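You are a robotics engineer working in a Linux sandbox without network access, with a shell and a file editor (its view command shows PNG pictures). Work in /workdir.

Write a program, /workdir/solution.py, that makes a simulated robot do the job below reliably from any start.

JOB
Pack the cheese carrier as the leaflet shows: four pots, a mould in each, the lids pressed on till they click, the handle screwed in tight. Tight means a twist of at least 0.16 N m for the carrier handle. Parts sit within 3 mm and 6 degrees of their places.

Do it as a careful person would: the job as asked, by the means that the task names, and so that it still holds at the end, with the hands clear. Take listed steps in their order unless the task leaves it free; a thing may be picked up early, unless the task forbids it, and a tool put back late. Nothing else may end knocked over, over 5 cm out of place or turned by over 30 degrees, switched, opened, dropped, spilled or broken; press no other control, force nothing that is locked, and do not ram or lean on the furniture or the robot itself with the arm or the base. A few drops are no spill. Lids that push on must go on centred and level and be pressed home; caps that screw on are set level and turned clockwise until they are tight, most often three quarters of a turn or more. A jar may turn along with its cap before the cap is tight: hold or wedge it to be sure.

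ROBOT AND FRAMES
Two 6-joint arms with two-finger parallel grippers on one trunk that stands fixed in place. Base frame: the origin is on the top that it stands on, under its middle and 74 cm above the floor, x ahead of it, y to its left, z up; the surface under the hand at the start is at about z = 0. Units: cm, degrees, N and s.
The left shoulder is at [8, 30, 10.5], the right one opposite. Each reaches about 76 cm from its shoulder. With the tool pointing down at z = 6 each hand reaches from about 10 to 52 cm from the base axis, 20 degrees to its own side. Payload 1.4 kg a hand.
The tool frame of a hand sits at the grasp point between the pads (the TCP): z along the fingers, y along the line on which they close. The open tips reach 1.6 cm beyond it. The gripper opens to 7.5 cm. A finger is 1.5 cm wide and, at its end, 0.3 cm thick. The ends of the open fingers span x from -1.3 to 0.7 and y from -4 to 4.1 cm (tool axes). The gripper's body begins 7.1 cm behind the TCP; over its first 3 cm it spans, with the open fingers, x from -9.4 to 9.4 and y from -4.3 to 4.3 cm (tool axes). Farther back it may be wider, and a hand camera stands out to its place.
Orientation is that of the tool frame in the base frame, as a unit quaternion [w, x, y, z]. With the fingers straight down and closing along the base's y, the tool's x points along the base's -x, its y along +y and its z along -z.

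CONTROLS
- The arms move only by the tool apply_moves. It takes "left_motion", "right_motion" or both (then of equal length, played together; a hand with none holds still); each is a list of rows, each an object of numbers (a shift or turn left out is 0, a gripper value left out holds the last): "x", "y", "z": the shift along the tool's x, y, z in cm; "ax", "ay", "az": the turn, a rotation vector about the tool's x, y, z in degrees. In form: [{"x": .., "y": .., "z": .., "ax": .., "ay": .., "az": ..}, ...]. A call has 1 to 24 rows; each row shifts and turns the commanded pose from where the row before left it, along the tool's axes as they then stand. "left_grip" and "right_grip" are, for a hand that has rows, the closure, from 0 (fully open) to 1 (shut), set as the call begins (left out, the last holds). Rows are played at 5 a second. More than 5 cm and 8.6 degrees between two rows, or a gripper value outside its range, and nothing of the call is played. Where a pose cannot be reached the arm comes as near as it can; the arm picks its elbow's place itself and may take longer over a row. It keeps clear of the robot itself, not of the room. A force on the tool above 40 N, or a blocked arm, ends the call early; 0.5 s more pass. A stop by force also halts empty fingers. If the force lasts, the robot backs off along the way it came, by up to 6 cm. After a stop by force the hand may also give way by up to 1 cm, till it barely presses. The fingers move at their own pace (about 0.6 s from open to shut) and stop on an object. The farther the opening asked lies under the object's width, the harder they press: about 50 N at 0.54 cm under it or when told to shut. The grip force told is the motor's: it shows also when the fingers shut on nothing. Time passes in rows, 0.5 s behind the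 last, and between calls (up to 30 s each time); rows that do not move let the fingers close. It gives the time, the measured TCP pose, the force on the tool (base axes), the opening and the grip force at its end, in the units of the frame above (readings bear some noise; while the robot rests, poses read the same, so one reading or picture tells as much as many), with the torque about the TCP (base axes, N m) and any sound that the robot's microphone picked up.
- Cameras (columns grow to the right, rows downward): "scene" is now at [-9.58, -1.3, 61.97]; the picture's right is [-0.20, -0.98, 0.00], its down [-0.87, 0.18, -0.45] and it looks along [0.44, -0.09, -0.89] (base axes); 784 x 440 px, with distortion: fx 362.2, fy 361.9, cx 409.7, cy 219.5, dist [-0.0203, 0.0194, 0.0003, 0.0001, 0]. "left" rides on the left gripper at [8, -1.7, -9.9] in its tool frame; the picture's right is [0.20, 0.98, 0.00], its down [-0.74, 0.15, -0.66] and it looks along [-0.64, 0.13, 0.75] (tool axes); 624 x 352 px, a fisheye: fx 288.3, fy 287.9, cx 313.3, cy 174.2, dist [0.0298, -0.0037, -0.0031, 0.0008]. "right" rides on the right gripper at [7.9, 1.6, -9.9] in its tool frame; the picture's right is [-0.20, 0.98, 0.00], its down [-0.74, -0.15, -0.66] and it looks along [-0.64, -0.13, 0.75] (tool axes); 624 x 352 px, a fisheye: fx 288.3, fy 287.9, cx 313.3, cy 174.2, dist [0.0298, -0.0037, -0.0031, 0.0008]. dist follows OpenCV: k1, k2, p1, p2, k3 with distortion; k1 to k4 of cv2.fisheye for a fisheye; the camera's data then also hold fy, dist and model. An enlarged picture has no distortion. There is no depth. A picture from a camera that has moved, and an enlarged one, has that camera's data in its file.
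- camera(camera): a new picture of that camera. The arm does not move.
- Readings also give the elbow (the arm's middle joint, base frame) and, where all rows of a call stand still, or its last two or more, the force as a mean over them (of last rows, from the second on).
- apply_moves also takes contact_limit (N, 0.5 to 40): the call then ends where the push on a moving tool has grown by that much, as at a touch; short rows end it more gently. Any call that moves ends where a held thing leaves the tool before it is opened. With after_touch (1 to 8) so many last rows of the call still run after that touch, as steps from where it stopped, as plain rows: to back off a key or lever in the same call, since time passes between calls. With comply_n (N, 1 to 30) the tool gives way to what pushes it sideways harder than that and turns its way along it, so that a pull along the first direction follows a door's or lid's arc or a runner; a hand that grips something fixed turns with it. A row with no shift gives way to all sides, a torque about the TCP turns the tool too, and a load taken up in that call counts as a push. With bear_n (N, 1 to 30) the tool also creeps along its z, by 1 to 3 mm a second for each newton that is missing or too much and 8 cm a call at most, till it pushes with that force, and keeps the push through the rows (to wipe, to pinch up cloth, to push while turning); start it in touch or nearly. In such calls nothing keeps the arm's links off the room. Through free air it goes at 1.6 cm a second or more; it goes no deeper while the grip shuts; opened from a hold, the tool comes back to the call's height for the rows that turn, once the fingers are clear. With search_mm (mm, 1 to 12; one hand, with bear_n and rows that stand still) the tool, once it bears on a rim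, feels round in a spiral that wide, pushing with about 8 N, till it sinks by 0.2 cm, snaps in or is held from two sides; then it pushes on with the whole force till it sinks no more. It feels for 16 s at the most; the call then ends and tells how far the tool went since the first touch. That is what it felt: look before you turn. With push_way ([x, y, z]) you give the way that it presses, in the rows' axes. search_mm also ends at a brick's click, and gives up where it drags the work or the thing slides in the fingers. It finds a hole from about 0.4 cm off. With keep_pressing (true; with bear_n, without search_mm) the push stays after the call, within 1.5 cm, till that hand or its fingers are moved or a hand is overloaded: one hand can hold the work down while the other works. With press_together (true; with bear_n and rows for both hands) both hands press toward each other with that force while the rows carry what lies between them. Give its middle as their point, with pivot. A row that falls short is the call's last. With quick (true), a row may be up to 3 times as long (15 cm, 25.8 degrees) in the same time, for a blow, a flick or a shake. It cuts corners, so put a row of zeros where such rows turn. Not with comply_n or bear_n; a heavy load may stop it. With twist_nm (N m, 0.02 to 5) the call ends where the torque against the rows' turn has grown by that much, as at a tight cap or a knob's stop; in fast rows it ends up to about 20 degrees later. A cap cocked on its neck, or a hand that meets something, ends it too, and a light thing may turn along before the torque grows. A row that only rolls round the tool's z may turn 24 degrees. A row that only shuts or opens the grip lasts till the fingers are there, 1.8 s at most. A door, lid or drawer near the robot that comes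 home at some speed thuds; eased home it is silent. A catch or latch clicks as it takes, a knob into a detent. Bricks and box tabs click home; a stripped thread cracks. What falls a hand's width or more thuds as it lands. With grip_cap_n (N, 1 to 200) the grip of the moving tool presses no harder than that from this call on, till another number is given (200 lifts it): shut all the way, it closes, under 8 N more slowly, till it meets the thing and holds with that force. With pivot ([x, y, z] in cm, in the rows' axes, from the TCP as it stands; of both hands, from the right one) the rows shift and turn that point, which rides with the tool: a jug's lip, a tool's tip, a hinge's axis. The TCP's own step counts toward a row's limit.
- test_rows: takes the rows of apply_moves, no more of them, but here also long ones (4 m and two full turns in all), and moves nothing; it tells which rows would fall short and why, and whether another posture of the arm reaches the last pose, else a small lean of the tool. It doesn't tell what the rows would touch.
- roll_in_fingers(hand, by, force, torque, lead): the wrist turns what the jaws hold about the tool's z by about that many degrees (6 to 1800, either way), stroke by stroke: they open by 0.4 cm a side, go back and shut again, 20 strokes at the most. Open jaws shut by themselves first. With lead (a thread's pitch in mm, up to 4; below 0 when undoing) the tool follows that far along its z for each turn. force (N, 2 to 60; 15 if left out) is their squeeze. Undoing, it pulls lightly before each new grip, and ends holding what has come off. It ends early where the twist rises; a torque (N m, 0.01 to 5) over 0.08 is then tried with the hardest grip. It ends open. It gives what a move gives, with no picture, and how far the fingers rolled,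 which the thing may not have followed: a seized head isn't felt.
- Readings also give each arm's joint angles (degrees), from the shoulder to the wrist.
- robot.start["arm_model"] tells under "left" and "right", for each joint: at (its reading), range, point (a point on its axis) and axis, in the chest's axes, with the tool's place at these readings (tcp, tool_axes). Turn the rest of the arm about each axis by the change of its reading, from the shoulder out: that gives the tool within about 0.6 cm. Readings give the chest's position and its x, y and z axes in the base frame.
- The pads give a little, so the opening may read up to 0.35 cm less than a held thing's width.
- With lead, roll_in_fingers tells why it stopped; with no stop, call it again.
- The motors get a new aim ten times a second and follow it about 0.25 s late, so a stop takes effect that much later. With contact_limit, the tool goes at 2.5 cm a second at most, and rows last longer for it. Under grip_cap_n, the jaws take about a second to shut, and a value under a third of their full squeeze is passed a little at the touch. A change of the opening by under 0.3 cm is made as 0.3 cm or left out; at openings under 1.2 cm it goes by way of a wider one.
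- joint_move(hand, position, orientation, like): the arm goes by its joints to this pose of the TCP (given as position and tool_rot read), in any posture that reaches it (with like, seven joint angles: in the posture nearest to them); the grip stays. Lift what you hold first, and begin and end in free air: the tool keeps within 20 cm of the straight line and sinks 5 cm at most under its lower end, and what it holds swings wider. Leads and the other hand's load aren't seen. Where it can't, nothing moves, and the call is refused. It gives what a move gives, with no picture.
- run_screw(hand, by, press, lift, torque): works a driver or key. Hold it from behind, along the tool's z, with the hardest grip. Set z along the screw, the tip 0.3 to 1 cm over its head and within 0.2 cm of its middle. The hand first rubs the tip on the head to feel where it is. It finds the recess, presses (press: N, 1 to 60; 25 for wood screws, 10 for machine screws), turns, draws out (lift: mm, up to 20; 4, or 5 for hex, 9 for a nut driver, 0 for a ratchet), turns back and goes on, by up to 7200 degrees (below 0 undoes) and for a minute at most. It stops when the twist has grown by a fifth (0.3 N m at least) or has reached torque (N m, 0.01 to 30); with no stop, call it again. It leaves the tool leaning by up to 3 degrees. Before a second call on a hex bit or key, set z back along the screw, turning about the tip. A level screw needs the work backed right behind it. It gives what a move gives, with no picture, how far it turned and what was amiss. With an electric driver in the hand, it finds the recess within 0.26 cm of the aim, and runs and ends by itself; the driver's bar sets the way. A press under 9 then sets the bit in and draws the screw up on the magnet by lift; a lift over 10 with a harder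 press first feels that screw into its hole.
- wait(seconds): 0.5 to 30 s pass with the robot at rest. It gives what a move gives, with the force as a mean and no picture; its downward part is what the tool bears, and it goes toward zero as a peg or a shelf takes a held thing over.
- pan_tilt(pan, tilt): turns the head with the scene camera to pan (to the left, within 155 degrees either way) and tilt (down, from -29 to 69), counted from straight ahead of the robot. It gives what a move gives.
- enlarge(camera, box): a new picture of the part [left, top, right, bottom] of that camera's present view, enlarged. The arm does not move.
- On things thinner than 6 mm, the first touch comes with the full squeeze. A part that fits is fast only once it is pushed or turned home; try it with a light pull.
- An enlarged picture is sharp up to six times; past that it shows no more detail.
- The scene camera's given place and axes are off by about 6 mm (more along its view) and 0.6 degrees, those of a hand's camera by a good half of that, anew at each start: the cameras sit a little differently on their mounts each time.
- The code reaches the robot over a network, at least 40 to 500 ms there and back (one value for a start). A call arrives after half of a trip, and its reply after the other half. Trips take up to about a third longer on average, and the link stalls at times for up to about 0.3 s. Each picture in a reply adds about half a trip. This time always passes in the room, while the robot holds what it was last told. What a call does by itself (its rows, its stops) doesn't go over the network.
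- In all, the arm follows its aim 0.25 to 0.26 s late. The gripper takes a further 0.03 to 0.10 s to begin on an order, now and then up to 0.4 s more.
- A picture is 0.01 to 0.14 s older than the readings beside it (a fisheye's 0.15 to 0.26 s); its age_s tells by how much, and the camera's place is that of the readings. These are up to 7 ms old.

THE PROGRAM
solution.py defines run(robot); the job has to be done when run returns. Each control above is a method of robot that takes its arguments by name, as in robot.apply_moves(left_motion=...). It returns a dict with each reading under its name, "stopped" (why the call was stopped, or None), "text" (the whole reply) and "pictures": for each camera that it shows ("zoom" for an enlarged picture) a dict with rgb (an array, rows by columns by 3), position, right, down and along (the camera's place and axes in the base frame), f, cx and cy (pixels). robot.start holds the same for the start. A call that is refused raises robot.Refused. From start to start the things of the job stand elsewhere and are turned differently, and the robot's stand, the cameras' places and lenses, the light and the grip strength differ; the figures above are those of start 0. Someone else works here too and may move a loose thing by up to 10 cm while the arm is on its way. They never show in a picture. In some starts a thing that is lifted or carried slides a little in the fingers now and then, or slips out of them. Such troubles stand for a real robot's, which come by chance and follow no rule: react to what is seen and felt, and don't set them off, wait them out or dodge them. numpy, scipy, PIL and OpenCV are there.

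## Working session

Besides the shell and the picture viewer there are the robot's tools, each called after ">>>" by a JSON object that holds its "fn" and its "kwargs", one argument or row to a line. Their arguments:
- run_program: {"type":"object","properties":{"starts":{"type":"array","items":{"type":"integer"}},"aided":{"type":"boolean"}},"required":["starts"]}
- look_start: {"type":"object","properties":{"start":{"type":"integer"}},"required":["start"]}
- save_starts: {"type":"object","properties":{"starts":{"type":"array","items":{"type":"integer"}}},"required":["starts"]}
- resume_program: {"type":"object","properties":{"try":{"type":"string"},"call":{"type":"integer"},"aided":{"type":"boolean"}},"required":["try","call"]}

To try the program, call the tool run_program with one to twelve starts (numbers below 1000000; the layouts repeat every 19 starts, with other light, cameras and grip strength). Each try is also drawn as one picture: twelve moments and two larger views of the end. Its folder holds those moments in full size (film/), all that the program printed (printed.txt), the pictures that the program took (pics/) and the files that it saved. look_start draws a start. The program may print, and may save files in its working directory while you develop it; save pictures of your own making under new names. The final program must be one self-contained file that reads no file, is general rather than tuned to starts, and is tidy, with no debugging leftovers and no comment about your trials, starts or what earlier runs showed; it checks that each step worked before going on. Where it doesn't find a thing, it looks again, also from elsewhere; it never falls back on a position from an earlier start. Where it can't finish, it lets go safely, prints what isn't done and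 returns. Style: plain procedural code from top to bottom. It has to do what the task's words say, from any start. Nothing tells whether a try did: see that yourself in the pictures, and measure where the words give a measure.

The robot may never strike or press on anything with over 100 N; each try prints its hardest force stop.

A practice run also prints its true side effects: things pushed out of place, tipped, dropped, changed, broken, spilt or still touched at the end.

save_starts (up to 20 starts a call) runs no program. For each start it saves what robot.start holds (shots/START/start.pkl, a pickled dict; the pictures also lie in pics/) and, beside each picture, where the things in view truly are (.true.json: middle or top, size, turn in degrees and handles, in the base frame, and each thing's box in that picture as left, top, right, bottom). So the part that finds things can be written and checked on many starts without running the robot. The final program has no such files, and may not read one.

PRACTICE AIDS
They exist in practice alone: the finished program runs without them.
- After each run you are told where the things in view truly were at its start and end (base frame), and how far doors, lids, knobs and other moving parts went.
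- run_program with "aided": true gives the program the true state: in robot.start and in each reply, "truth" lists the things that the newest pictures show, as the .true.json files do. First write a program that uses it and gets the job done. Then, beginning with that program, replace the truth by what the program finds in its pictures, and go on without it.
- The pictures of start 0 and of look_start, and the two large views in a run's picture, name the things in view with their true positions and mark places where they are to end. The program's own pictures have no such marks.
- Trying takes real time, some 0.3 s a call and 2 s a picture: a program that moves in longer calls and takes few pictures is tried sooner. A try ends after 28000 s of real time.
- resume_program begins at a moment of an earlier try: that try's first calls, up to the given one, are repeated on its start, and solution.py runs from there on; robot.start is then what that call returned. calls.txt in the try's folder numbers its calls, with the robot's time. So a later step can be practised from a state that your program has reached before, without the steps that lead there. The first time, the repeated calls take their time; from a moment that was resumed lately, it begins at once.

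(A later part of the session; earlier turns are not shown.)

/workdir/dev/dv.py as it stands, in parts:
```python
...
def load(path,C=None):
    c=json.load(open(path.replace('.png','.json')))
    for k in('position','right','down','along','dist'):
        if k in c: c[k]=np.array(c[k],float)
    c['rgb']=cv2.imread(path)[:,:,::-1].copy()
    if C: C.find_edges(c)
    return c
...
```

View /workdir/runs/009_start2/film.png

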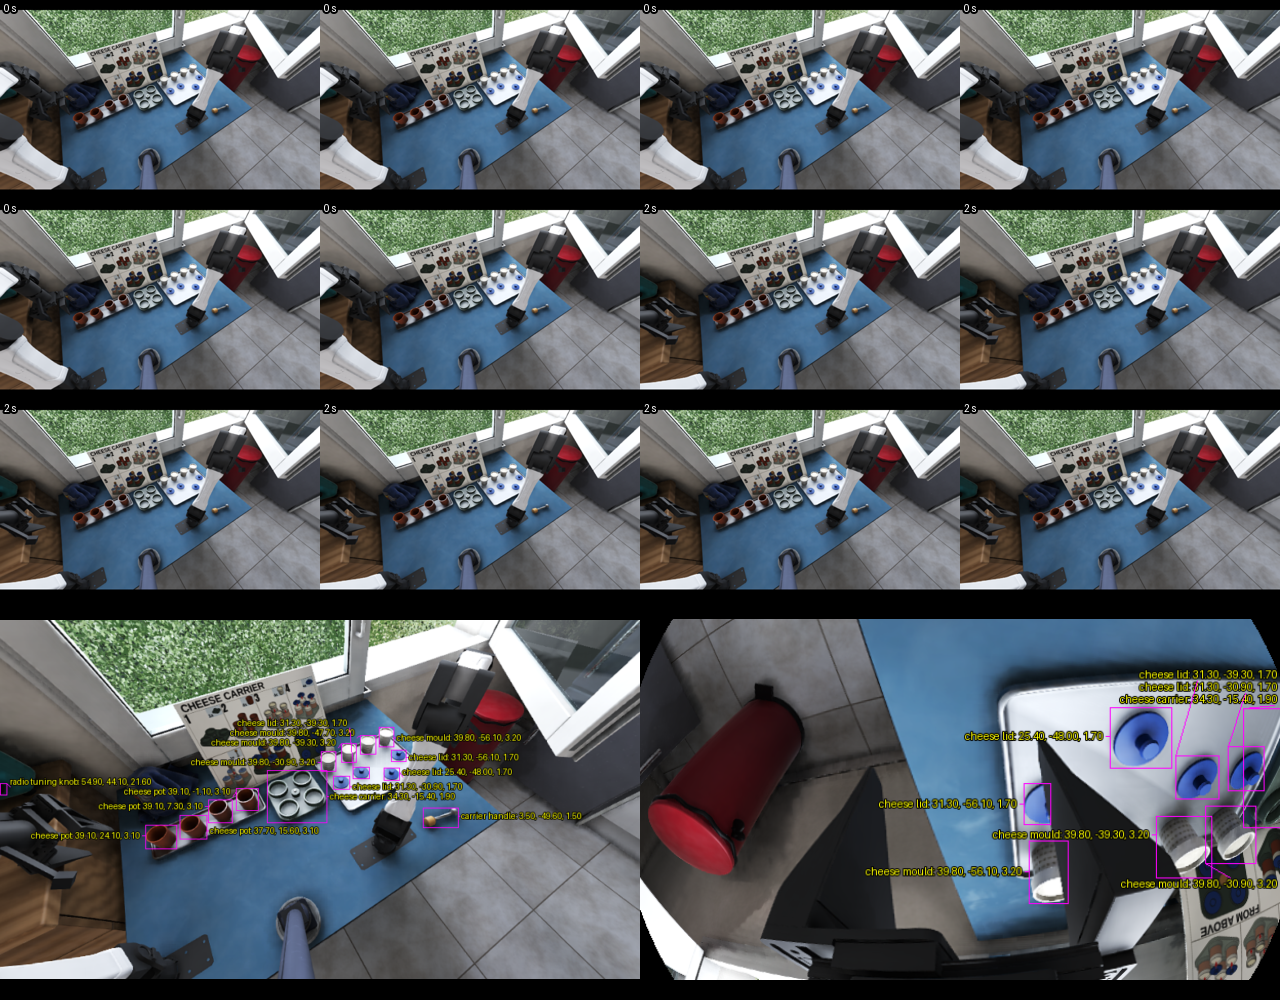

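View /workdir/runs/009_start7/film.png

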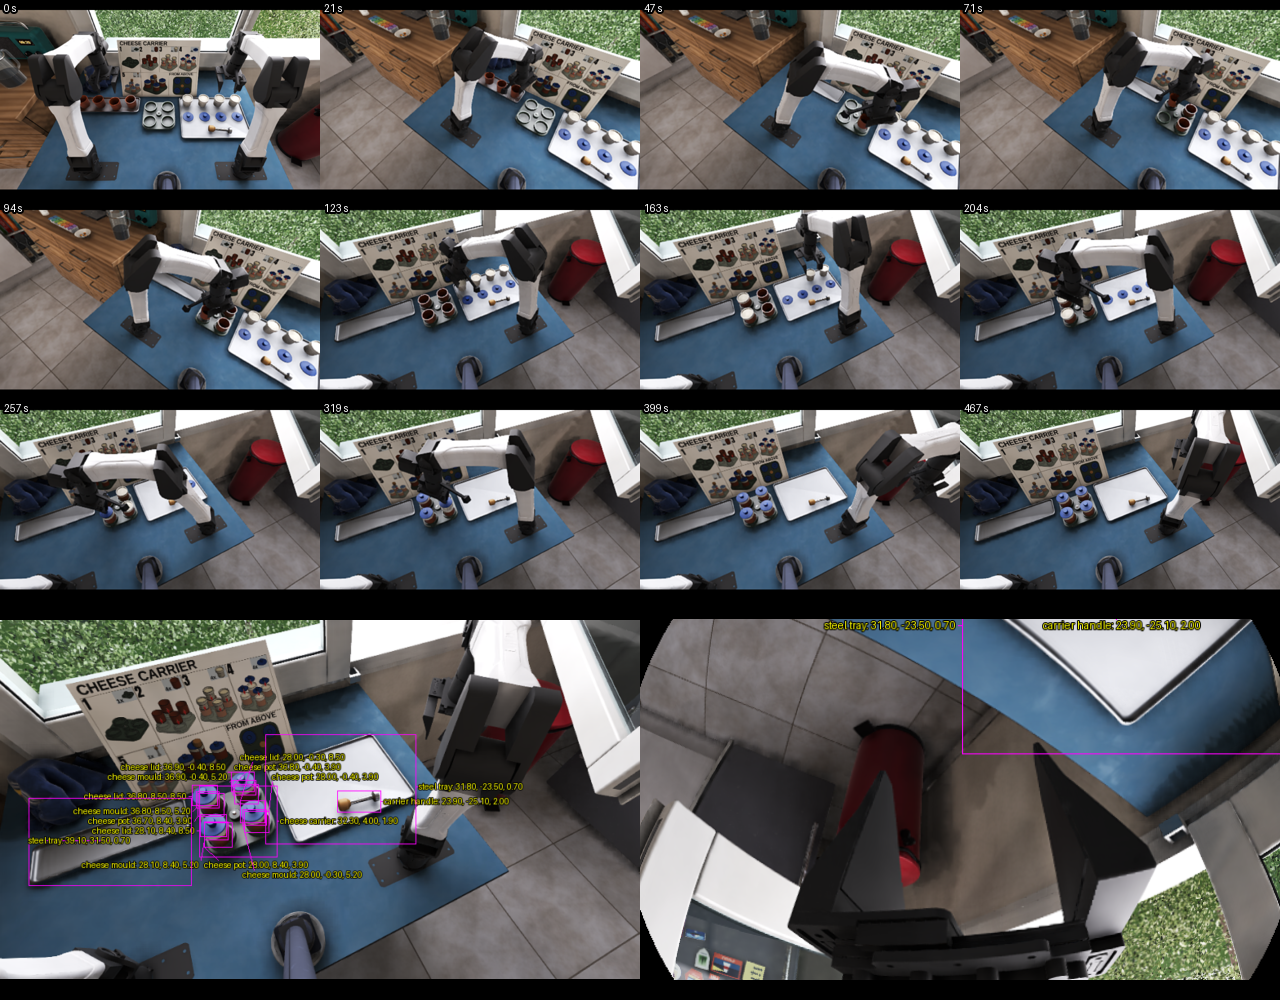

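```bash
cd /workdir/runs/009_start7; ls | head -30; grep -n -E "TROUBLE|SAVED|CHECK|PLAN|RIGHT|press error|heard|STOP|loose_|fallen_" printed.txt | cut -c1-330
```

```text
calls.txt
film
film.png
log.pkl
pics
printed.txt
solution.py
state_102.pkl
state_121.pkl
state_141.pkl
state_160.pkl
state_181.pkl
state_204.pkl
state_226.pkl
state_25.pkl
state_251.pkl
state_253.pkl
state_261.pkl
state_268.pkl
state_284.pkl
state_294.pkl
state_303.pkl
state_307.pkl
state_311.pkl
state_315.pkl
state_42.pkl
state_60.pkl
state_80.pkl
v004_carrier.jpg
v004_carrier.pkl
5:    v7 loose_pot [37.83 19.35  0.09] [ 0.01 -0.    1.  ] fit 0.89/165; [37.68 35.64  0.17] [ 0.02 -0.    1.  ] fit 0.89/166; [37.67 43.81  0.18] [ 0.01 -0.    1.  ] fit 0.88/166; [36.49 27.08  0.13] [ 0.02 -0.    1.  ] fit 0.80/166; [34.05 40.99  0.36] [0.02 0.01 1.  ] fit 0.30/165; [33.4  17.58  0.35] [ 0.02 -0.01  1.  ] fit 
8:    v9 loose_pot [37.78 26.99  0.96] [ 0.01 -0.02  1.  ] fit 0.95/131; [39.08 19.08  0.76] [ 0.01 -0.02  1.  ] fit 0.92/162; [47.73 10.24  0.47] [ 0.05 -0.04  1.  ] fit 0.31/75; [34.93 19.3   0.79] [ 0.04 -0.04  1.  ] fit 0.24/161; [36.68 32.52  0.55] [0.02 0.02 1.  ] fit 0.22/114
10:    PLAN pot 1 [39.13 18.91  0.8 ] 15 -18.53 -45.35
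37:    CHECK pot [-0.02 -0.04  0.05] [ 0.02 -0.16]
38:SAVED pot 25
41:    v27 loose_pot [37.66 27.13  0.76] [ 0.01 -0.01  1.  ] fit 0.89/162; [39.17 35.85  0.45] [0.01 0.03 1.  ] fit 0.77/98; [42.36 40.05  0.08] [-0.02  0.05  1.  ] fit 0.39/107; [36.81 40.87  0.24] [ 0.02 -0.01  1.  ] fit 0.37/158
43:    PLAN pot 3 [37.75 27.03  0.79] 15 -5.37 -54.07
69:    CHECK pot [-0.08 -0.    0.07] [0.16 0.16]
70:SAVED pot 42
73:    v44 loose_pot [39.2  35.79  0.66] [-0.02  0.    1.  ] fit 0.79/162; [39.09 44.47  0.26] [ 0.02 -0.03  1.  ] fit 0.71/87; [35.86 41.92  0.17] [-0.02 -0.02  1.  ] fit 0.26/139
75:    PLAN pot 0 [39.06 35.8   0.62] 15 9.92 -35.16
102:    CHECK pot [-0.    0.01  0.02] [0.06 0.12]
103:SAVED pot 60
106:    v62 loose_pot [38.85 44.19  0.54] [ 0.04 -0.    1.  ] fit 0.76/162
108:    PLAN pot 2 [39.16 44.18  0.61] 15 23.11 -44.24
137:    CHECK pot [-0.02  0.    0.04] [0.09 0.07]
138:SAVED pot 80
141:    v84 loose_mould [ 39.22 -10.37  -0.04] [-0.01 -0.01  1.  ] fit 0.89/183; [ 39.14 -18.55  -0.03] [ 0. -0.  1.] fit 0.83/182; [ 39.06 -34.78   0.03] [ 0.01 -0.01  1.  ] fit 0.80/184; [ 39.08 -26.65   0.01] [ 0.01 -0.01  1.  ] fit 0.79/182; [25.42 -1.69  0.38] [-0.    0.03  1.  ] fit 0.34/117; [34.63 -8.83  0.29] [0.02 0.01
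142:    v84 loose_lid [ 30.72 -18.54   0.26] [ 0.01 -0.02  1.  ] fit 0.87/156; [ 30.71 -10.39   0.26] [ 0.01 -0.01  1.  ] fit 0.86/160; [ 30.73 -26.67   0.27] [ 0.02 -0.01  1.  ] fit 0.80/154; [ 30.75 -34.75   0.27] [ 0.01 -0.02  1.  ] fit 0.77/151; [ 48.21 -10.03   0.42] [-0. -0.  1.] fit 0.30/151; [47.21 -6.12  0.42] [-0.01 -0
143:    v84 loose_handle [34.27 15.65  1.87] [ 0.15 -0.99 -0.01] fit 0.68/26; [ 22.74 -29.27   1.74] [0.12 0.99 0.  ] fit 0.58/147; [29.19 15.48  1.9 ] [-0.37 -0.93 -0.01] fit 0.32/30; [25.69  3.8   1.91] [ 0.94  0.35 -0.01] fit 0.27/71; [46.7  14.6   1.85] [ 0.22 -0.98 -0.  ] fit 0.26/65
146:    v86 loose_mould [ 39.71 -11.62   0.7 ] [0.03 0.04 1.  ] fit 0.92/175; [ 40.47 -19.74   0.54] [ 0.   -0.02  1.  ] fit 0.61/176; [ 37.57 -15.66   0.19] [-0.01  0.04  1.  ] fit 0.23/159; [31.86 -6.8   0.22] [-0.01 -0.01  1.  ] fit 0.15/156; [31.58  1.    0.08] [0.04 0.07 1.  ] fit 0.14/52
148:    PLAN mould 0 [ 39.95 -11.28   0.79] 25 28.84 52.64
175:    CHECK mould [ 0.06 -0.19  0.07] [-0.49  0.9 ]
176:SAVED mould 102
179:    v104 loose_mould [ 39.77 -19.64   0.78] [0.01 0.01 1.  ] fit 0.81/171; [ 40.39 -28.16   0.17] [0.02 0.   1.  ] fit 0.70/166; [ 38.67 -35.19  -0.11] [0.03 0.   1.  ] fit 0.24/125; [34.63 -6.14  0.41] [ 0.03 -0.04  1.  ] fit 0.18/97
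181:    PLAN mould 2 [ 39.82 -19.54   0.8 ] 15 17.15 58.69
209:    CHECK mould [-0.02 -0.12 -0.01] [-0.17  0.82]
210:SAVED mould 121
213:    v123 loose_mould [ 39.97 -36.17   0.81] [0.01 0.01 1.  ] fit 0.79/119; [ 40.41 -27.63   0.01] [0. 0. 1.] fit 0.56/172; [ 44.9  -14.75   0.05] [-0.01 -0.02  1.  ] fit 0.22/174; [ 35.41 -31.     0.21] [-0.07  0.05  1.  ] fit 0.18/144; [ 34.35 -34.99   0.43] [-0.01 -0.02  1.  ] fit 0.14/167
216:    PLAN mould 1 [ 39.74 -27.72   0.83] 15 3.83 42.37
245:    CHECK mould [-0.01 -0.25  0.22] [-0.41  0.78]
246:SAVED mould 141
249:    v143 loose_mould [ 39.63 -35.93   0.81] [0.01 0.01 1.  ] fit 0.89/171; [ 38.06 -47.61   0.55] [0.01 0.02 1.  ] fit 0.23/168; [ 26.29 -35.92   0.4 ] [ 0. -0.  1.] fit 0.18/76
251:    PLAN mould 3 [ 39.7  -35.8    0.82] 15 -9.79 51.61
279:    CHECK mould [-0.18 -0.19  0.2 ] [-0.07  0.89]
280:SAVED mould 160
283:    v162 loose_lid [ 31.9  -19.86   0.95] [-0.    0.02  1.  ] fit 0.92/153; [ 31.54 -11.55   0.84] [0.   0.01 1.  ] fit 0.86/153
285:    PLAN lid 0 [ 31.54 -11.47   0.84] 25 35.91 50.65
308:    press error 7 [ 0.1  -0.03  0.01]
310:    press error 14 [-0.01 -0.   -0.14]
311:#177 t=233.2 w=500  right_motion=5 -> [37.18, 7.3, 9.35] F [-1.3, -2.4, 20.4] T [-0.04, -0.17, -0.01] w 1.71 33.8  {'heard': 'snap'}
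312:    press error 20 [-0.02 -0.03 -0.29]
318:    CHECK lid [-0.01  0.11 -0.04] [-0.4   0.74]
319:SAVED lid 181
321:    v183 loose_lid [ 31.64 -28.06   0.95] [0.   0.02 1.  ] fit 0.88/148; [ 31.22 -19.74   0.85] [0.01 0.01 1.  ] fit 0.84/152
323:    PLAN lid 2 [ 31.27 -19.67   0.88] 15 22.19 58.59
348:    press error 7 [0.06 0.13 0.18]
350:    press error 14 [0.07 0.08 0.09]
351:#200 t=265.3 w=583  right_motion=4 -> [28.41, 7.3, 9.68] F [-0.9, -0.6, 18.4] T [-0.03, -0.15, 0.0] w 1.74 29.9  {'heard': 'snap'}
352:    press error 20 [ 0.03  0.03 -0.08]
358:    CHECK lid [0.06 0.18 0.03] [-0.42  0.02]
359:SAVED lid 204
361:    v206 loose_lid [ 31.04 -27.74   0.83] [ 0.01 -0.01  1.  ] fit 0.85/154; [ 31.47 -36.1    0.69] [0.02 0.01 1.  ] fit 0.76/127
363:    PLAN lid 1 [ 31.1  -27.8    0.85] 15 4.97 42.57
386:    press error 7 [-0.04  0.01 -0.13]
388:    press error 14 [ 0.01 -0.07 -0.17]
390:    press error 20 [-0.02  0.01 -0.27]
391:#222 t=297.1 w=661  right_motion=4 -> [36.81, -1.59, 9.46] F [-1.6, -1.3, 23.1] T [0.05, -0.18, 0.04] w 1.74 33.0  {'heard': 'snap'}
392:    press error 26 [-0.08 -0.06 -0.5 ]
398:    CHECK lid [ 0.03 -0.05  0.09] [-0.9  -0.39]
399:SAVED lid 226
401:    v228 loose_lid [ 31.21 -35.78   0.92] [-0.01  0.01  1.  ] fit 0.83/156
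403:    PLAN lid 3 [ 31.12 -35.72   0.89] 15 -12.87 51.69
429:    press error 7 [0.01 0.02 0.03]
431:    press error 14 [-0.    0.   -0.04]
433:    press error 20 [ 0.02  0.   -0.1 ]
434:#247 t=332.0 w=736  right_motion=4 -> [28.14, -1.65, 9.53] F [-0.9, -0.2, 21.4] T [-0.01, -0.2, 0.0] w 1.74 33.1  {'heard': 'snap'}
435:    press error 26 [-0.07  0.   -0.28]
441:    CHECK lid [0.09 0.06 0.02] [-1.03 -0.63]
442:SAVED lid 251
445:    v253 loose_handle [47.17 12.93  2.01] [ 0.25  0.97 -0.03] fit 0.33/76; [49.44 15.    2.  ] [-0. -1.  0.] fit 0.28/98; [30.2   4.06  0.46] [ 0.04 -0.03  1.  ] fit 0.25/99; [40.16  4.3   0.08] [ 0.   -0.05  1.  ] fit 0.25/126; [33.28 -6.92  2.07] [0.55 0.84 0.  ] fit 0.23/8; [43.15 -6.24  1.9 ] [-0.64  0.77  0.  ] fit 0.15
447:    v253 fallen_handle [37.21  9.44 10.47] [ 0.77  0.46 -0.43] fit 0.54/68; [40.1  10.54  9.97] [ 0.92 -0.07 -0.38] fit 0.48/62; [39.9   5.41 14.22] [ 0.54  0.33 -0.77] fit 0.43/57; [26.04  0.81  2.31] [0.59 0.41 0.7 ] fit 0.41/82; [44.42 10.51 10.3 ] [ 0.01  0.93 -0.36] fit 0.39/83; [40.82  6.92 10.01] [ 0.78 -0.49 -0.39] f
448:TROUBLE the handle is no longer where it was seen
449:SAVED trouble 253
453:    v258 loose_handle [25.52 15.55  1.83] [ 0.14 -0.99 -0.  ] fit 0.62/35; [ 22.9  -29.29   1.74] [0.14 0.99 0.  ] fit 0.56/147; [31.75  6.91  1.87] [ 0.4  -0.92  0.01] fit 0.49/39; [46.28 14.81  1.77] [ 0.12 -0.99  0.01] fit 0.38/74; [33.92 15.61  1.88] [ 0.15 -0.99 -0.  ] fit 0.32/12
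457:    v261 loose_handle [38.39  4.27  0.4 ] [ 0.01 -0.02  1.  ] fit 0.30/120; [40.54 -7.38  1.83] [-0.18  0.98 -0.  ] fit 0.25/8; [35.78  4.54  1.59] [-0.89 -0.45  0.01] fit 0.22/33; [23.05 -0.07  1.82] [ 0.34  0.94 -0.  ] fit 0.16/115; [26.03 -8.77  1.87] [0.19 0.98 0.01] fit 0.08/12; [40.56 -1.82  1.86] [-0.17  0.98  0.  ] f
459:    v261 fallen_handle [23.67  4.29  9.96] [ 0.3   0.51 -0.8 ] fit 0.53/69; [33.21  3.9   0.94] [-0.38  0.02  0.93] fit 0.40/98; [26.03  5.43 11.39] [ 0.89  0.05 -0.46] fit 0.37/108; [38.81  9.17 13.93] [-0.47 -0.27 -0.84] fit 0.37/69; [34.78 -3.21  6.04] [-0.43  0.82  0.39] fit 0.28/88; [28.77  3.52 14.6 ] [-0.44  0.31 -0.8
460:TROUBLE the handle is no longer where it was seen
461:SAVED trouble 261
465:    v266 loose_handle [34.12 15.62  1.91] [ 0.14 -0.99 -0.01] fit 0.66/28; [ 22.88 -29.29   1.74] [0.15 0.99 0.  ] fit 0.55/146; [25.92 15.6   1.87] [ 0.12 -0.99 -0.01] fit 0.54/34; [32.49  7.07  1.81] [ 0.34 -0.94  0.02] fit 0.47/46; [45.59 14.7   1.82] [ 0.17 -0.99  0.01] fit 0.33/78; [32.55  4.72  1.59] [-0.77 -0.64  0.03
468:    v268 loose_handle [33.47 -7.01  2.06] [0.53 0.85 0.  ] fit 0.25/8; [33.62 10.01  1.67] [ 0.31 -0.95  0.  ] fit 0.19/58; [26.66  3.    0.53] [-0.  0.  1.] fit 0.14/31; [40.76 -8.15  1.86] [-0.17  0.98 -0.  ] fit 0.00/0
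470:    v268 fallen_handle [29.28  2.83 14.19] [ 0.55  0.28 -0.79] fit 0.48/64; [36.62  9.01 10.71] [ 0.77  0.48 -0.43] fit 0.46/70; [47.76 13.35 13.97] [-0.58  0.23 -0.78] fit 0.41/94; [39.74  5.42 13.97] [ 0.56  0.32 -0.76] fit 0.40/55; [40.72  6.77  9.96] [ 0.79 -0.47 -0.39] fit 0.39/110; [38.31 -3.43 10.95] [ 0.41  0.8  -0.4
471:TROUBLE the handle is no longer where it was seen
472:SAVED trouble 268
476:    v273 loose_handle [ 22.91 -29.27   1.78] [0.13 0.99 0.  ] fit 0.54/147; [25.85 15.6   1.86] [ 0.12 -0.99 -0.  ] fit 0.51/34; [41.85 13.16  1.88] [-0.76 -0.65  0.  ] fit 0.51/12; [32.79  7.16  1.84] [ 0.31 -0.95  0.02] fit 0.49/47; [31.21  6.54  1.97] [-0.46 -0.89 -0.02] fit 0.46/44; [47.17 14.9   1.88] [ 0.15 -0.99 -0.  
477:    v273 fallen_handle [ 17.11 -16.95  14.03] [ 0.49 -0.24 -0.84] fit 0.59/81; [46.59  1.83  6.17] [-0.71  0.02  0.7 ] fit 0.57/90; [ 19.04 -18.05  10.53] [ 0.5  -0.23 -0.83] fit 0.57/81; [30.79  6.41  8.9 ] [ 0.65  0.04 -0.76] fit 0.54/64; [47.61  5.26  1.8 ] [-0.71 -0.03  0.71] fit 0.53/90; [26.81  5.38 14.57] [ 0.61  0.05
479:    v276 loose_handle [25.78 15.57  1.86] [ 0.15 -0.99 -0.  ] fit 0.59/34; [34.24 15.64  1.92] [ 0.13 -0.99 -0.01] fit 0.59/28; [ 22.94 -29.29   1.74] [0.12 0.99 0.01] fit 0.54/147; [32.69  7.12  1.81] [ 0.31 -0.95  0.01] fit 0.47/45; [45.33 14.66  1.84] [ 0.21 -0.98  0.  ] fit 0.24/79; [24.07 11.02  1.9 ] [ 0.3  -0.95 -0.01
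480:    v276 fallen_handle [ 17.15 -16.93  14.02] [ 0.47 -0.26 -0.84] fit 0.59/81; [ 19.03 -18.04  10.56] [ 0.5  -0.23 -0.83] fit 0.57/81; [46.74  1.85  6.  ] [-0.71  0.02  0.7 ] fit 0.55/90; [23.29  8.47  2.54] [0.94 0.05 0.33] fit 0.54/29; [27.09 -1.57 14.03] [ 0.58  0.01 -0.82] fit 0.50/81; [29.48  6.11 10.81] [ 0.62  0.04 -0
482:    v279 loose_handle [25.94 15.61  1.86] [ 0.11 -0.99 -0.  ] fit 0.55/34; [ 22.92 -29.29   1.75] [0.12 0.99 0.  ] fit 0.54/147; [32.55  7.09  1.8 ] [ 0.34 -0.94  0.02] fit 0.50/46; [38.37 15.54  1.86] [-0.34 -0.94  0.01] fit 0.39/22; [44.36 14.29  1.86] [ 0.34 -0.94 -0.  ] fit 0.35/65; [41.07 -6.49  1.88] [-0.55  0.84 -0.  
483:    v279 fallen_handle [47.72  5.26  1.69] [-0.7  -0.02  0.71] fit 0.59/90; [ 17.38 -17.1   13.56] [ 0.49 -0.24 -0.84] fit 0.59/81; [51.22  2.14  1.45] [-0.7  -0.03  0.71] fit 0.53/74; [36.75  4.39 14.61] [ 0.59  0.04 -0.81] fit 0.53/84; [39.48  1.8  14.69] [ 0.62  0.01 -0.79] fit 0.51/84; [26.82  5.61 13.85] [ 0.65  0.04 -0
486:    v282 loose_handle [29.04  8.11  2.04] [ 0.9   0.43 -0.01] fit 0.77/30; [42.37  9.72  1.62] [-0.47 -0.88  0.05] fit 0.45/42; [46.18 -2.94  1.78] [-0.86  0.51  0.01] fit 0.34/19; [34.04 17.02  2.02] [ 0.51 -0.86  0.  ] fit 0.31/12; [ 16.48 -19.52   1.53] [ 0.97 -0.23  0.04] fit 0.26/85; [33.57  6.58  1.86] [ 0.5  -0.87  0.
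487:    v282 fallen_handle [25.2   5.01  5.96] [-0.21 -0.64  0.74] fit 0.80/46; [48.75  8.1   2.22] [-0.63 -0.51  0.58] fit 0.72/82; [47.85  6.35  6.52] [-0.52 -0.73  0.45] fit 0.66/113; [51.39 -1.4   6.75] [-0.45  0.84  0.29] fit 0.65/82; [29.22  4.28 14.31] [-0.53 -0.   -0.85] fit 0.61/64; [27.48 -6.82 14.45] [ 0.56  0.26 -0.7
490:    v284 loose_handle [42.4   7.41  1.81] [-0.3  -0.95  0.01] fit 0.25/44; [27.67 -8.79  1.96] [0.02 1.   0.01] fit 0.23/60; [31.72  7.58  1.9 ] [ 0.74 -0.67  0.01] fit 0.18/51; [36.05 -3.5   2.25] [-0.93  0.37 -0.01] fit 0.14/45; [26.18  8.88  1.86] [1. 0. 0.] fit 0.00/0; [29.83 -3.17  1.86] [0. 1. 0.] fit 0.00/0
492:    v284 fallen_handle [28.22 -3.47 14.44] [ 0.55  0.31 -0.77] fit 0.51/61; [22.71  0.39 14.45] [ 0.29  0.57 -0.77] fit 0.47/71; [37.06  6.63  2.46] [-0.54 -0.35  0.77] fit 0.43/55; [37.72  8.6  14.89] [-0.54 -0.32 -0.78] fit 0.42/112; [31.7  -1.8  10.38] [ 0.55  0.31 -0.78] fit 0.31/61; [35.08  0.37 13.98] [-0.02  0.59 -0.8
493:TROUBLE the handle is no longer where it was seen
494:SAVED trouble 284
499:    v288 loose_handle [31.17  3.    0.28] [0.03 0.04 1.  ] fit 0.36/70; [32.59  9.47  2.09] [ 0.68 -0.73 -0.01] fit 0.34/49; [23.17  4.97  1.25] [ 0.93  0.36 -0.  ] fit 0.28/70; [29.77 -4.62  0.46] [0.02 0.01 1.  ] fit 0.19/120; [23.44  8.4   1.58] [ 0.52 -0.85  0.02] fit 0.16/72; [29.77  8.84  1.86] [0.94 0.34 0.  ] fit 0.0
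501:    v288 fallen_handle [21.37 -1.49 14.87] [ 0.29  0.53 -0.8 ] fit 0.64/70; [34.03  4.91  6.17] [-0.59 -0.42  0.69] fit 0.57/73; [23.17 -3.57 10.45] [ 0.46  0.39 -0.8 ] fit 0.38/48; [23.81 -2.13  5.52] [-0.21 -0.33  0.92] fit 0.36/88; [31.11 -1.17 14.19] [-0.56 -0.05 -0.82] fit 0.36/100; [34.08  3.12  2.49] [-0.26 -0.65  0.7
502:    RIGHTING handle [21.37 -1.49 14.87] [ 0.29  0.53 -0.8 ] 61.23 10 [ 34.7  -28.08   4.45] [ 0.96  0.06 -0.26] 3.79 [ 0.74  0.05 -0.67]
510:TROUBLE the fingers did not close on the handle
511:SAVED trouble 294
516:    v298 loose_handle [31.49  7.21  2.05] [ 0.78 -0.62 -0.01] fit 0.38/31; [37.35 -3.6   1.87] [-0.92  0.4   0.01] fit 0.37/45; [23.4   8.11  1.78] [ 0.5  -0.86  0.01] fit 0.20/87; [27.85  3.41  1.88] [ 0.85  0.52 -0.01] fit 0.17/63; [28.99 -2.88  1.86] [0.17 0.98 0.  ] fit 0.00/0
518:    RIGHTING handle [20.65 -2.81 17.63] [ 0.28  0.52 -0.81] 62.15 10 [ 34.76 -34.96   4.5 ] [ 0.95 -0.16 -0.26] -9.81 [ 0.74 -0.13 -0.66]
525:TROUBLE the fingers did not close on the handle
526:SAVED trouble 303
530:    v307 loose_handle [30.45 10.14  1.95] [ 0.95 -0.31  0.01] fit 0.42/21; [55.22  5.12  1.88] [0.44 0.9  0.03] fit 0.37/128; [46.15 14.83  2.19] [0.31 0.95 0.04] fit 0.31/123; [33.47 -0.17  1.79] [ 0.64  0.76 -0.  ] fit 0.11/15
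532:    v307 fallen_handle [60.58 13.14  5.94] [-0.72 -0.59  0.36] fit 0.68/89; [45.33  4.19  5.97] [-0.58 -0.43  0.69] fit 0.52/73; [50.53  2.07 14.75] [-0.47  0.22 -0.85] fit 0.43/73; [42.14  1.75 10.68] [ 0.47  0.77 -0.43] fit 0.37/111; [39.63  9.14 14.32] [ 0.52  0.33 -0.79] fit 0.35/78; [34.51 -0.74 13.74] [ 0.31  0.52 -0.7
533:TROUBLE the handle is no longer where it was seen
534:SAVED trouble 307
538:    v311 loose_handle [54.49  9.68  1.89] [ 0.9   0.45 -0.01] fit 0.46/119; [52.96 18.77  1.51] [ 0.55 -0.83  0.04] fit 0.32/128; [31.93 13.69  1.81] [ 0.75 -0.66  0.  ] fit 0.23/31; [35.31  1.61  0.85] [-0.01 -0.04  1.  ] fit 0.19/53; [29.73  4.52  1.77] [ 0.99  0.16 -0.  ] fit 0.16/9; [26.57 10.44  1.86] [ 0.98 -0.17  0.  
540:    v311 fallen_handle [48.69  5.26 11.23] [ 0.8   0.46 -0.39] fit 0.64/72; [46.52 15.49 10.32] [ 0.36 -0.87 -0.34] fit 0.44/99; [42.88  7.67 14.9 ] [ 0.3   0.51 -0.81] fit 0.44/61; [54.26  8.01  8.94] [ 0.31  0.54 -0.78] fit 0.43/120; [49.48 17.82  5.91] [ 0.33 -0.94  0.03] fit 0.39/123; [33.95 -3.34  1.61] [0.22 0.67 0.71]
541:TROUBLE the handle is no longer where it was seen
542:SAVED trouble 311
546:    v315 loose_handle [31.39  2.77  0.32] [0.03 0.04 1.  ] fit 0.38/69; [35.94 -2.22  1.93] [-0.98  0.21 -0.04] fit 0.37/62; [22.    7.87  1.95] [ 0.5  -0.87 -0.  ] fit 0.16/108; [28.4   3.16  1.76] [0.72 0.69 0.02] fit 0.11/42; [31.88  7.52  1.86] [ 0.77 -0.64  0.  ] fit 0.00/0; [29.51 -3.11  1.86] [0. 1. 0.] fit 0.00/0
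548:    v315 fallen_handle [24.01  3.09  9.56] [ 0.27  0.52 -0.81] fit 0.53/70; [33.62  3.68  6.2 ] [-0.59 -0.4   0.7 ] fit 0.50/64; [28.18  4.83  5.31] [-0.56 -0.42  0.71] fit 0.42/87; [27.01 -5.65 14.48] [ 0.54  0.24 -0.81] fit 0.38/67; [26.71  9.71  6.66] [ 0.86 -0.5  -0.1 ] fit 0.36/60; [21.47 -6.02 13.77] [ 0.58  0.29 -0.76
549:TROUBLE the handle is no longer where it was seen
550:SAVED trouble 315
```

```bash
cd /workdir; ls shots | head -30; ls shots/0 shots/0/pics; cat dev/sheet.py; cd dev; python sheet.py /tmp/s1.png 2 784 $(for i in 0 1 2 3 4 5; do echo ../shots/$i/pics/*scene.png; done); python - <<'E'
import pickle,json,glob
import numpy as np
for i in range(19):
    s=pickle.load(open(f'/workdir/shots/{i}/start.pkl','rb'))
    names={}
    for f in glob.glob(f'/workdir/shots/{i}/pics/*.true.json'):
        d=json.load(open(f))
        for t in (d if isinstance(d,list) else d.get('things',d)):
            n=t['name']
            if 'cheese' in n and 'carrier' not in n: continue
            names[n+str(round((t.get('middle') or t.get('top') or [0,0,0])[1]/30))]=np.round(t.get('middle') or t.get('top') or [0,0,0],0).tolist()
    print(i,s['left_position'],s['right_position'],s['head pan, tilt'])
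    print('    ',names)
E
```

```text
0
1
10
11
12
13
14
15
16
17
18
2
3
4
5
6
7
8
9
shots/0:
pics
start.pkl

shots/0/pics:
000_left.json
000_left.png
000_left.true.json
000_right.json
000_right.png
000_right.true.json
000_scene.json
000_scene.png
000_scene.true.json
import sys,cv2,numpy as np,os
out=sys.argv[1]; cols=int(sys.argv[2]); W=int(sys.argv[3]); fs=sys.argv[4:]
ims=[]
for f in fs:
    im=cv2.imread(f); s=W/im.shape[1]; im=cv2.resize(im,None,fx=s,fy=s,interpolation=cv2.INTER_AREA)[:, :W]
    cv2.putText(im,os.path.basename(f)[:-4],(4,16),0,0.5,(0,255,255),1); ims.append(im)
rows=[]
for k in range(0,len(ims),cols):
    H=max(i.shape[0] for i in ims[k:k+cols]); r=np.zeros((H,W*cols,3),np.uint8)
    for j,i in enumerate(ims[k:k+cols]): r[:i.shape[0],j*W:j*W+i.shape[1]]=i
    rows.append(r)
cv2.imwrite(out,np.vstack(rows))
0 [39.22, 29.7, 11.57] [39.67, -29.7, 12.28] [-11.5, 63.2]
     {'cheese carrier0': [0, 0, 0], 'carrier handle0': [0, 0, 0], 'steel tray0': [0, 0, 0]}
1 [39.86, 29.64, 10.96] [39.54, -29.64, 11.99] [-4.9, 55.9]
     {'cheese carrier0': [0, 0, 0], 'carrier handle0': [0, 0, 0], 'steel tray0': [0, 0, 0]}
2 [39.75, 29.7, 10.92] [18.77, -62.94, 11.69] [-30.6, 55.1]
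     {'cheese carrier0': [0, 0, 0], 'carrier handle0': [0, 0, 0], 'blue t-shirt0': [0, 0, 0], 'steel tray0': [0, 0, 0]}
3 [39.6, 29.67, 11.02] [39.73, -29.68, 11.85] [9.1, 48.0]
     {'cheese carrier0': [0, 0, 0], 'carrier handle0': [0, 0, 0], 'steel tray0': [0, 0, 0]}
4 [39.8, 29.67, 11.87] [18.67, -62.82, 12.09] [-25.4, 57.8]
     {'cheese carrier0': [0, 0, 0], 'carrier handle0': [0, 0, 0], 'blue t-shirt0': [0, 0, 0], 'steel tray0': [0, 0, 0]}
5 [39.64, 29.68, 11.34] [39.71, -29.67, 11.81] [-0.4, 54.8]
     {'cheese carrier0': [0, 0, 0], 'carrier handle0': [0, 0, 0], 'steel tray0': [0, 0, 0]}
6 [39.87, 29.7, 11.47] [39.56, -29.55, 12.32] [2.1, 51.5]
     {'cheese carrier0': [0, 0, 0], 'carrier handle0': [0, 0, 0], 'steel tray0': [0, 0, 0]}
7 [39.68, 29.64, 11.39] [39.52, -29.64, 12.23] [0.3, 51.6]
     {'cheese carrier0': [0, 0, 0], 'carrier handle0': [0, 0, 0], 'steel tray0': [0, 0, 0]}
8 [39.49, 29.66, 11.06] [39.74, -29.68, 11.84] [-6.0, 49.5]
     {'cheese carrier0': [0, 0, 0], 'carrier handle0': [0, 0, 0], 'steel tray0': [0, 0, 0]}
9 [39.79, 29.63, 11.47] [39.62, -29.69, 12.35] [1.8, 52.4]
     {'cheese carrier0': [0, 0, 0], 'carrier handle0': [0, 0, 0], 'steel tray0': [0, 0, 0]}
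10 [39.65, 29.65, 12.36] [39.86, -29.62, 12.74] [-2.3, 48.1]
     {'cheese carrier0': [0, 0, 0], 'carrier handle0': [0, 0, 0], 'steel tray0': [0, 0, 0]}
11 [39.75, 29.67, 10.14] [39.75, -29.65, 11.79] [-16.4, 46.9]
     {'cheese carrier0': [0, 0, 0], 'carrier handle0': [0, 0, 0], 'steel tray0': [0, 0, 0]}
12 [39.73, 29.7, 12.72] [39.92, -29.68, 12.56] [-19.8, 52.6]
     {'cheese carrier0': [0, 0, 0], 'carrier handle0': [0, 0, 0], 'steel tray0': [0, 0, 0]}
13 [39.78, 29.64, 10.93] [39.79, -29.73, 11.76] [10.5, 67.0]
     {'cheese carrier0': [0, 0, 0], 'carrier handle0': [0, 0, 0], 'steel tray0': [0, 0, 0]}
14 [39.38, 29.66, 11.13] [39.75, -29.64, 11.87] [6.3, 51.6]
     {'cheese carrier0': [0, 0, 0], 'carrier handle0': [0, 0, 0], 'steel tray0': [0, 0, 0]}
15 [39.68, 29.63, 10.97] [39.8, -29.68, 11.79] [-0.1, 56.6]
     {'cheese carrier0': [0, 0, 0], 'carrier handle0': [0, 0, 0], 'steel tray0': [0, 0, 0]}
16 [39.58, 29.62, 10.99] [39.73, -29.69, 11.79] [6.4, 54.9]
     {'cheese carrier0': [0, 0, 0], 'carrier handle0': [0, 0, 0], 'steel tray0': [0, 0, 0]}
17 [39.74, 29.63, 11.02] [39.71, -29.66, 11.87] [8.9, 63.6]
     {'cheese carrier0': [0, 0, 0], 'carrier handle0': [0, 0, 0], 'steel tray0': [0, 0, 0]}
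18 [39.87, 29.65, 10.9] [18.73, -62.9, 11.68] [-27.3, 50.5]
     {'cheese carrier0': [0, 0, 0], 'carrier handle0': [0, 0, 0], 'blue t-shirt0': [0, 0, 0], 'steel tray0': [0, 0, 0]}
```

View /tmp/s1.png

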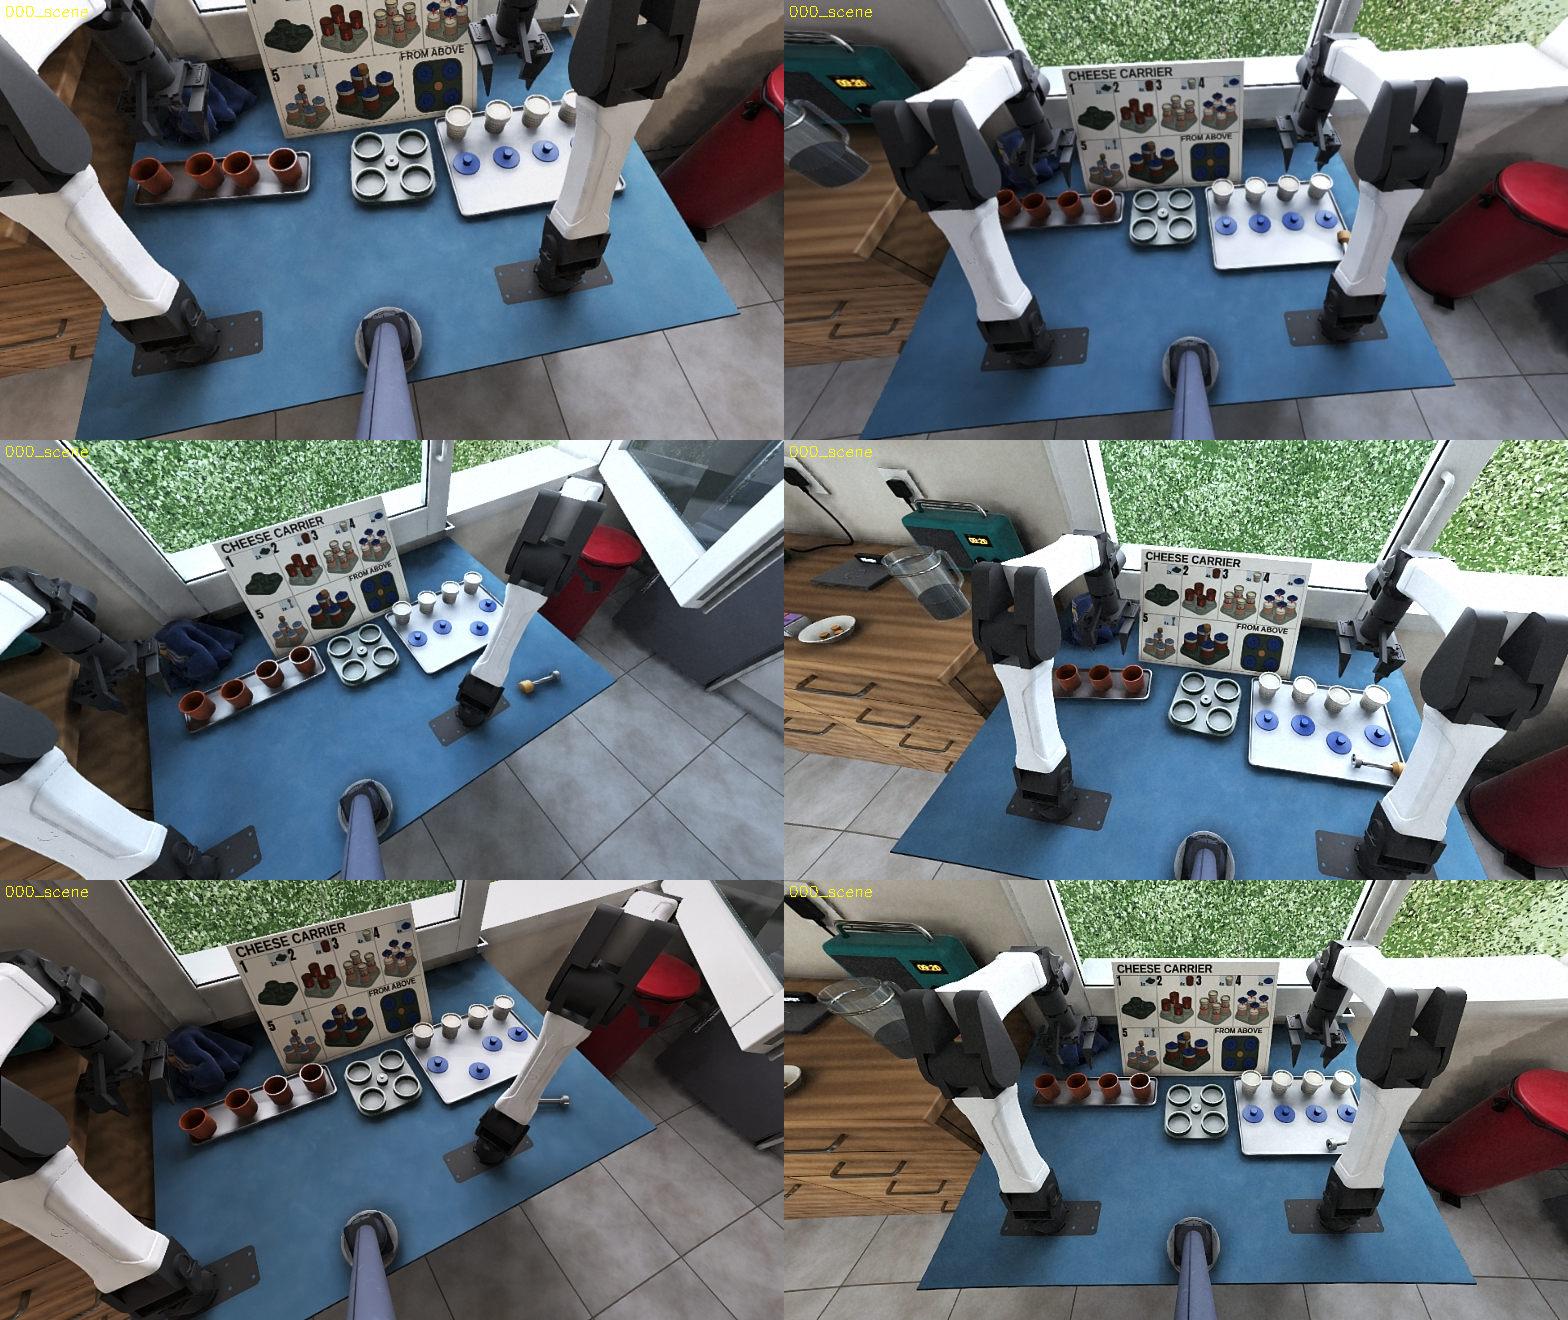

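```bash
cd /workdir/dev; cat dv.py; cat t2.py; R=../runs/009_start7; python sheet.py /tmp/s1.png 2 784 $R/v084_loose_handle.jpg $R/v258_loose_handle.jpg $R/v273_loose_handle.jpg $R/v288_fallen_handle.jpg; cat ../shots/2/pics/000_scene.true.json | head -c 1500
```

```text
import json,sys
import numpy as np, cv2
np.set_printoptions(precision=2,suppress=True,linewidth=200)
def load(path,C=None):
    c=json.load(open(path.replace('.png','.json')))
    for k in('position','right','down','along','dist'):
        if k in c: c[k]=np.array(c[k],float)
    c['rgb']=cv2.imread(path)[:,:,::-1].copy()
    if C: C.find_edges(c)
    return c
def show(C,view,items,scale=2,edges=False,others=()):
    im=view['rgb'].copy()
    if 'clear' in view: im[~view['clear']]=im[~view['clear']]//2+np.array([0,60,0],np.uint8)
    im=cv2.resize(im,None,fx=scale,fy=scale,interpolation=cv2.INTER_CUBIC)
    if edges:
        for u,v in (view['edges']+.5)*scale-.5: im[min(int(round(v)),im.shape[0]-1),min(int(round(u)),im.shape[1]-1)]=(0,255,0)
    cols=[(255,255,0),(255,0,255),(0,255,255),(255,128,0)]
    for i,it in enumerate(items):
        P,_=C.outline(view,it,[o for o in list(items)+list(others) if o is not it])
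        for u,v in (C.project(view,P@it['R'].T+it['p'])+.5)*scale-.5:
            if abs(u)<1e4 and abs(v)<1e4: cv2.circle(im,(int(round(u)),int(round(v))),1,cols[i%4],-1)
    return im[:,:,::-1].copy()
def tilt(it): return np.degrees(np.arcsin(it['R'][:2,2]))
import pickle
def loadv(path,C):
    d=pickle.load(open(path,'rb')); v=d['view']; v['rgb']=cv2.imdecode(d['png'],1)
    v['clear']=np.unpackbits(d['clear'])[:v['rgb'].shape[0]*v['rgb'].shape[1]].reshape(v['rgb'].shape[:2]).astype(bool)
    C.find_edges(v); return v,d['items'],d['others']
import sys,pickle,time,json,signal
import built as S, numpy as np
from dv import *
signal.alarm(0)
def init(n):
    st=pickle.load(open(f'../shots/{n}/start.pkl','rb'))
    S.state.update(model=st['arm_model'],chest=np.array(st['chest position']),placed=[],loose=[],phantoms=[],fallen=set())
    T=json.load(open(f'../shots/{n}/pics/000_scene.true.json'))['things']
    c=[t for t in T if t['name']=='cheese carrier'][0]
    S.state['carrier']=S.thing(S.CARRIER,[*c['centre'][:2],0],S.turn([0,0,(c['yaw']+45)%90-45]))
    for h in S.SIDE: S.state[h]=dict(skew=np.eye(3),held=None,carrier=S.state['carrier'],spots=[],wound=np.zeros(6))
    return T
if __name__=='__main__':
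  for n in (7,2,0):
    T=init(n); c=S.state['carrier']['p']
    S.state['placed']=[(k,p) for k in('pot','mould','lid') for p in range(4)]
    S.state['right']['spots']=[np.array([x,c[1]-15-8.4*k,.6]) for x in(39.8,31.3) for k in range(4)]
    seat=S.seat_of(S.state['carrier'],'handle',4)
    print(n,c,[(l,len(S.stroke_headings('right',seat,l))) for l in(10,15,20,25,30)])
    for pos in ([23.7,c[1]-29,.6],[20,-36,0],[18,-22,0]):
      for h in range(0,360,45):
        it=S.resting('handle',90,h,np.array(pos)); t=time.time()
        try:
            hd,l,(tg,ax)=S.plan_righting('right',it); S.joint_room('right',*S.grasp_pose(it,hd,l)); a=S.dbg_angles.copy()
            pl,A=S.grasp_pose(it,hd,l); held=dict(it,p=(it['p']-pl)@A,R=A.T@it['R']); S.joint_room('right',*S.holding(held,tg,ax))
            print(pos,h,'pick',round(S.wrapped(hd)),l,a.round(0),'->',S.middle(tg),round(S.tilt_of(tg)),round(S.heading_of(ax)),S.dbg_angles.round(0),round(time.time()-t,1))
        except S.Trouble as e: print(pos,h,e,round(time.time()-t,1))
{"time_s": 0.0, "things": [{"name": "cheese carrier", "centre": [34.3, -15.4, 1.9], "size": [16.4, 16.4, 3.8], "yaw": -91.0, "tilt": 0, "foot_top_z": [0.0, 3.8], "box": [327, 184, 400, 248]}, {"name": "cheese pot", "centre": [39.1, 24.1, 3.1], "size": [5.4, 5.3, 5.0], "yaw": -90.0, "tilt": 0, "foot_top_z": [0.6, 5.6], "box": [178, 251, 216, 280]}, {"name": "cheese mould", "centre": [39.8, -30.9, 3.2], "size": [5.4, 5.3, 5.2], "yaw": -90.0, "tilt": 0, "foot_top_z": [0.6, 5.8], "box": [393, 161, 411, 185]}, {"name": "cheese pot", "centre": [37.7, 15.6, 3.1], "size": [5.4, 5.3, 5.0], "yaw": 31.0, "tilt": 0, "foot_top_z": [0.6, 5.6], "box": [220, 239, 253, 268]}, {"name": "cheese mould", "centre": [39.8, -39.3, 3.2], "size": [5.4, 5.3, 5.2], "yaw": -90.0,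 "tilt": 0, "foot_top_z": [0.6, 5.8], "box": [418, 151, 436, 175]}, {"name": "cheese pot", "centre": [39.1, 7.3, 3.1], "size": [5.4, 5.3, 5.0], "yaw": -90.0, "tilt": 0, "foot_top_z": [0.6, 5.6], "box": [255, 220, 284, 248]}, {"name": "cheese mould", "centre": [39.8, -47.7, 3.2], "size": [5.4, 5.3, 5.2], "yaw": -90.0, "tilt": 0, "foot_top_z": [0.6, 5.8], "box": [441, 141, 460, 164]}, {"name": "cheese pot", "centre": [39.1, -1.1, 3.1], "size": [5.4, 5.3, 5.0], "yaw": -90.0, "tilt": 0, "foot_top_z": [0.6, 5.6], "box": [289, 206, 316, 233]}, {"name": "cheese mould", "centre": [39.8, -56.1, 3.2], "size": [5.4, 5.3, 5.2], "yaw": -90.0, "tilt": 0, "foot_top_z": [0.6, 5.8], "box": [463, 131, 482, 155]}, {"name": "cheese lid", "centre": [
```

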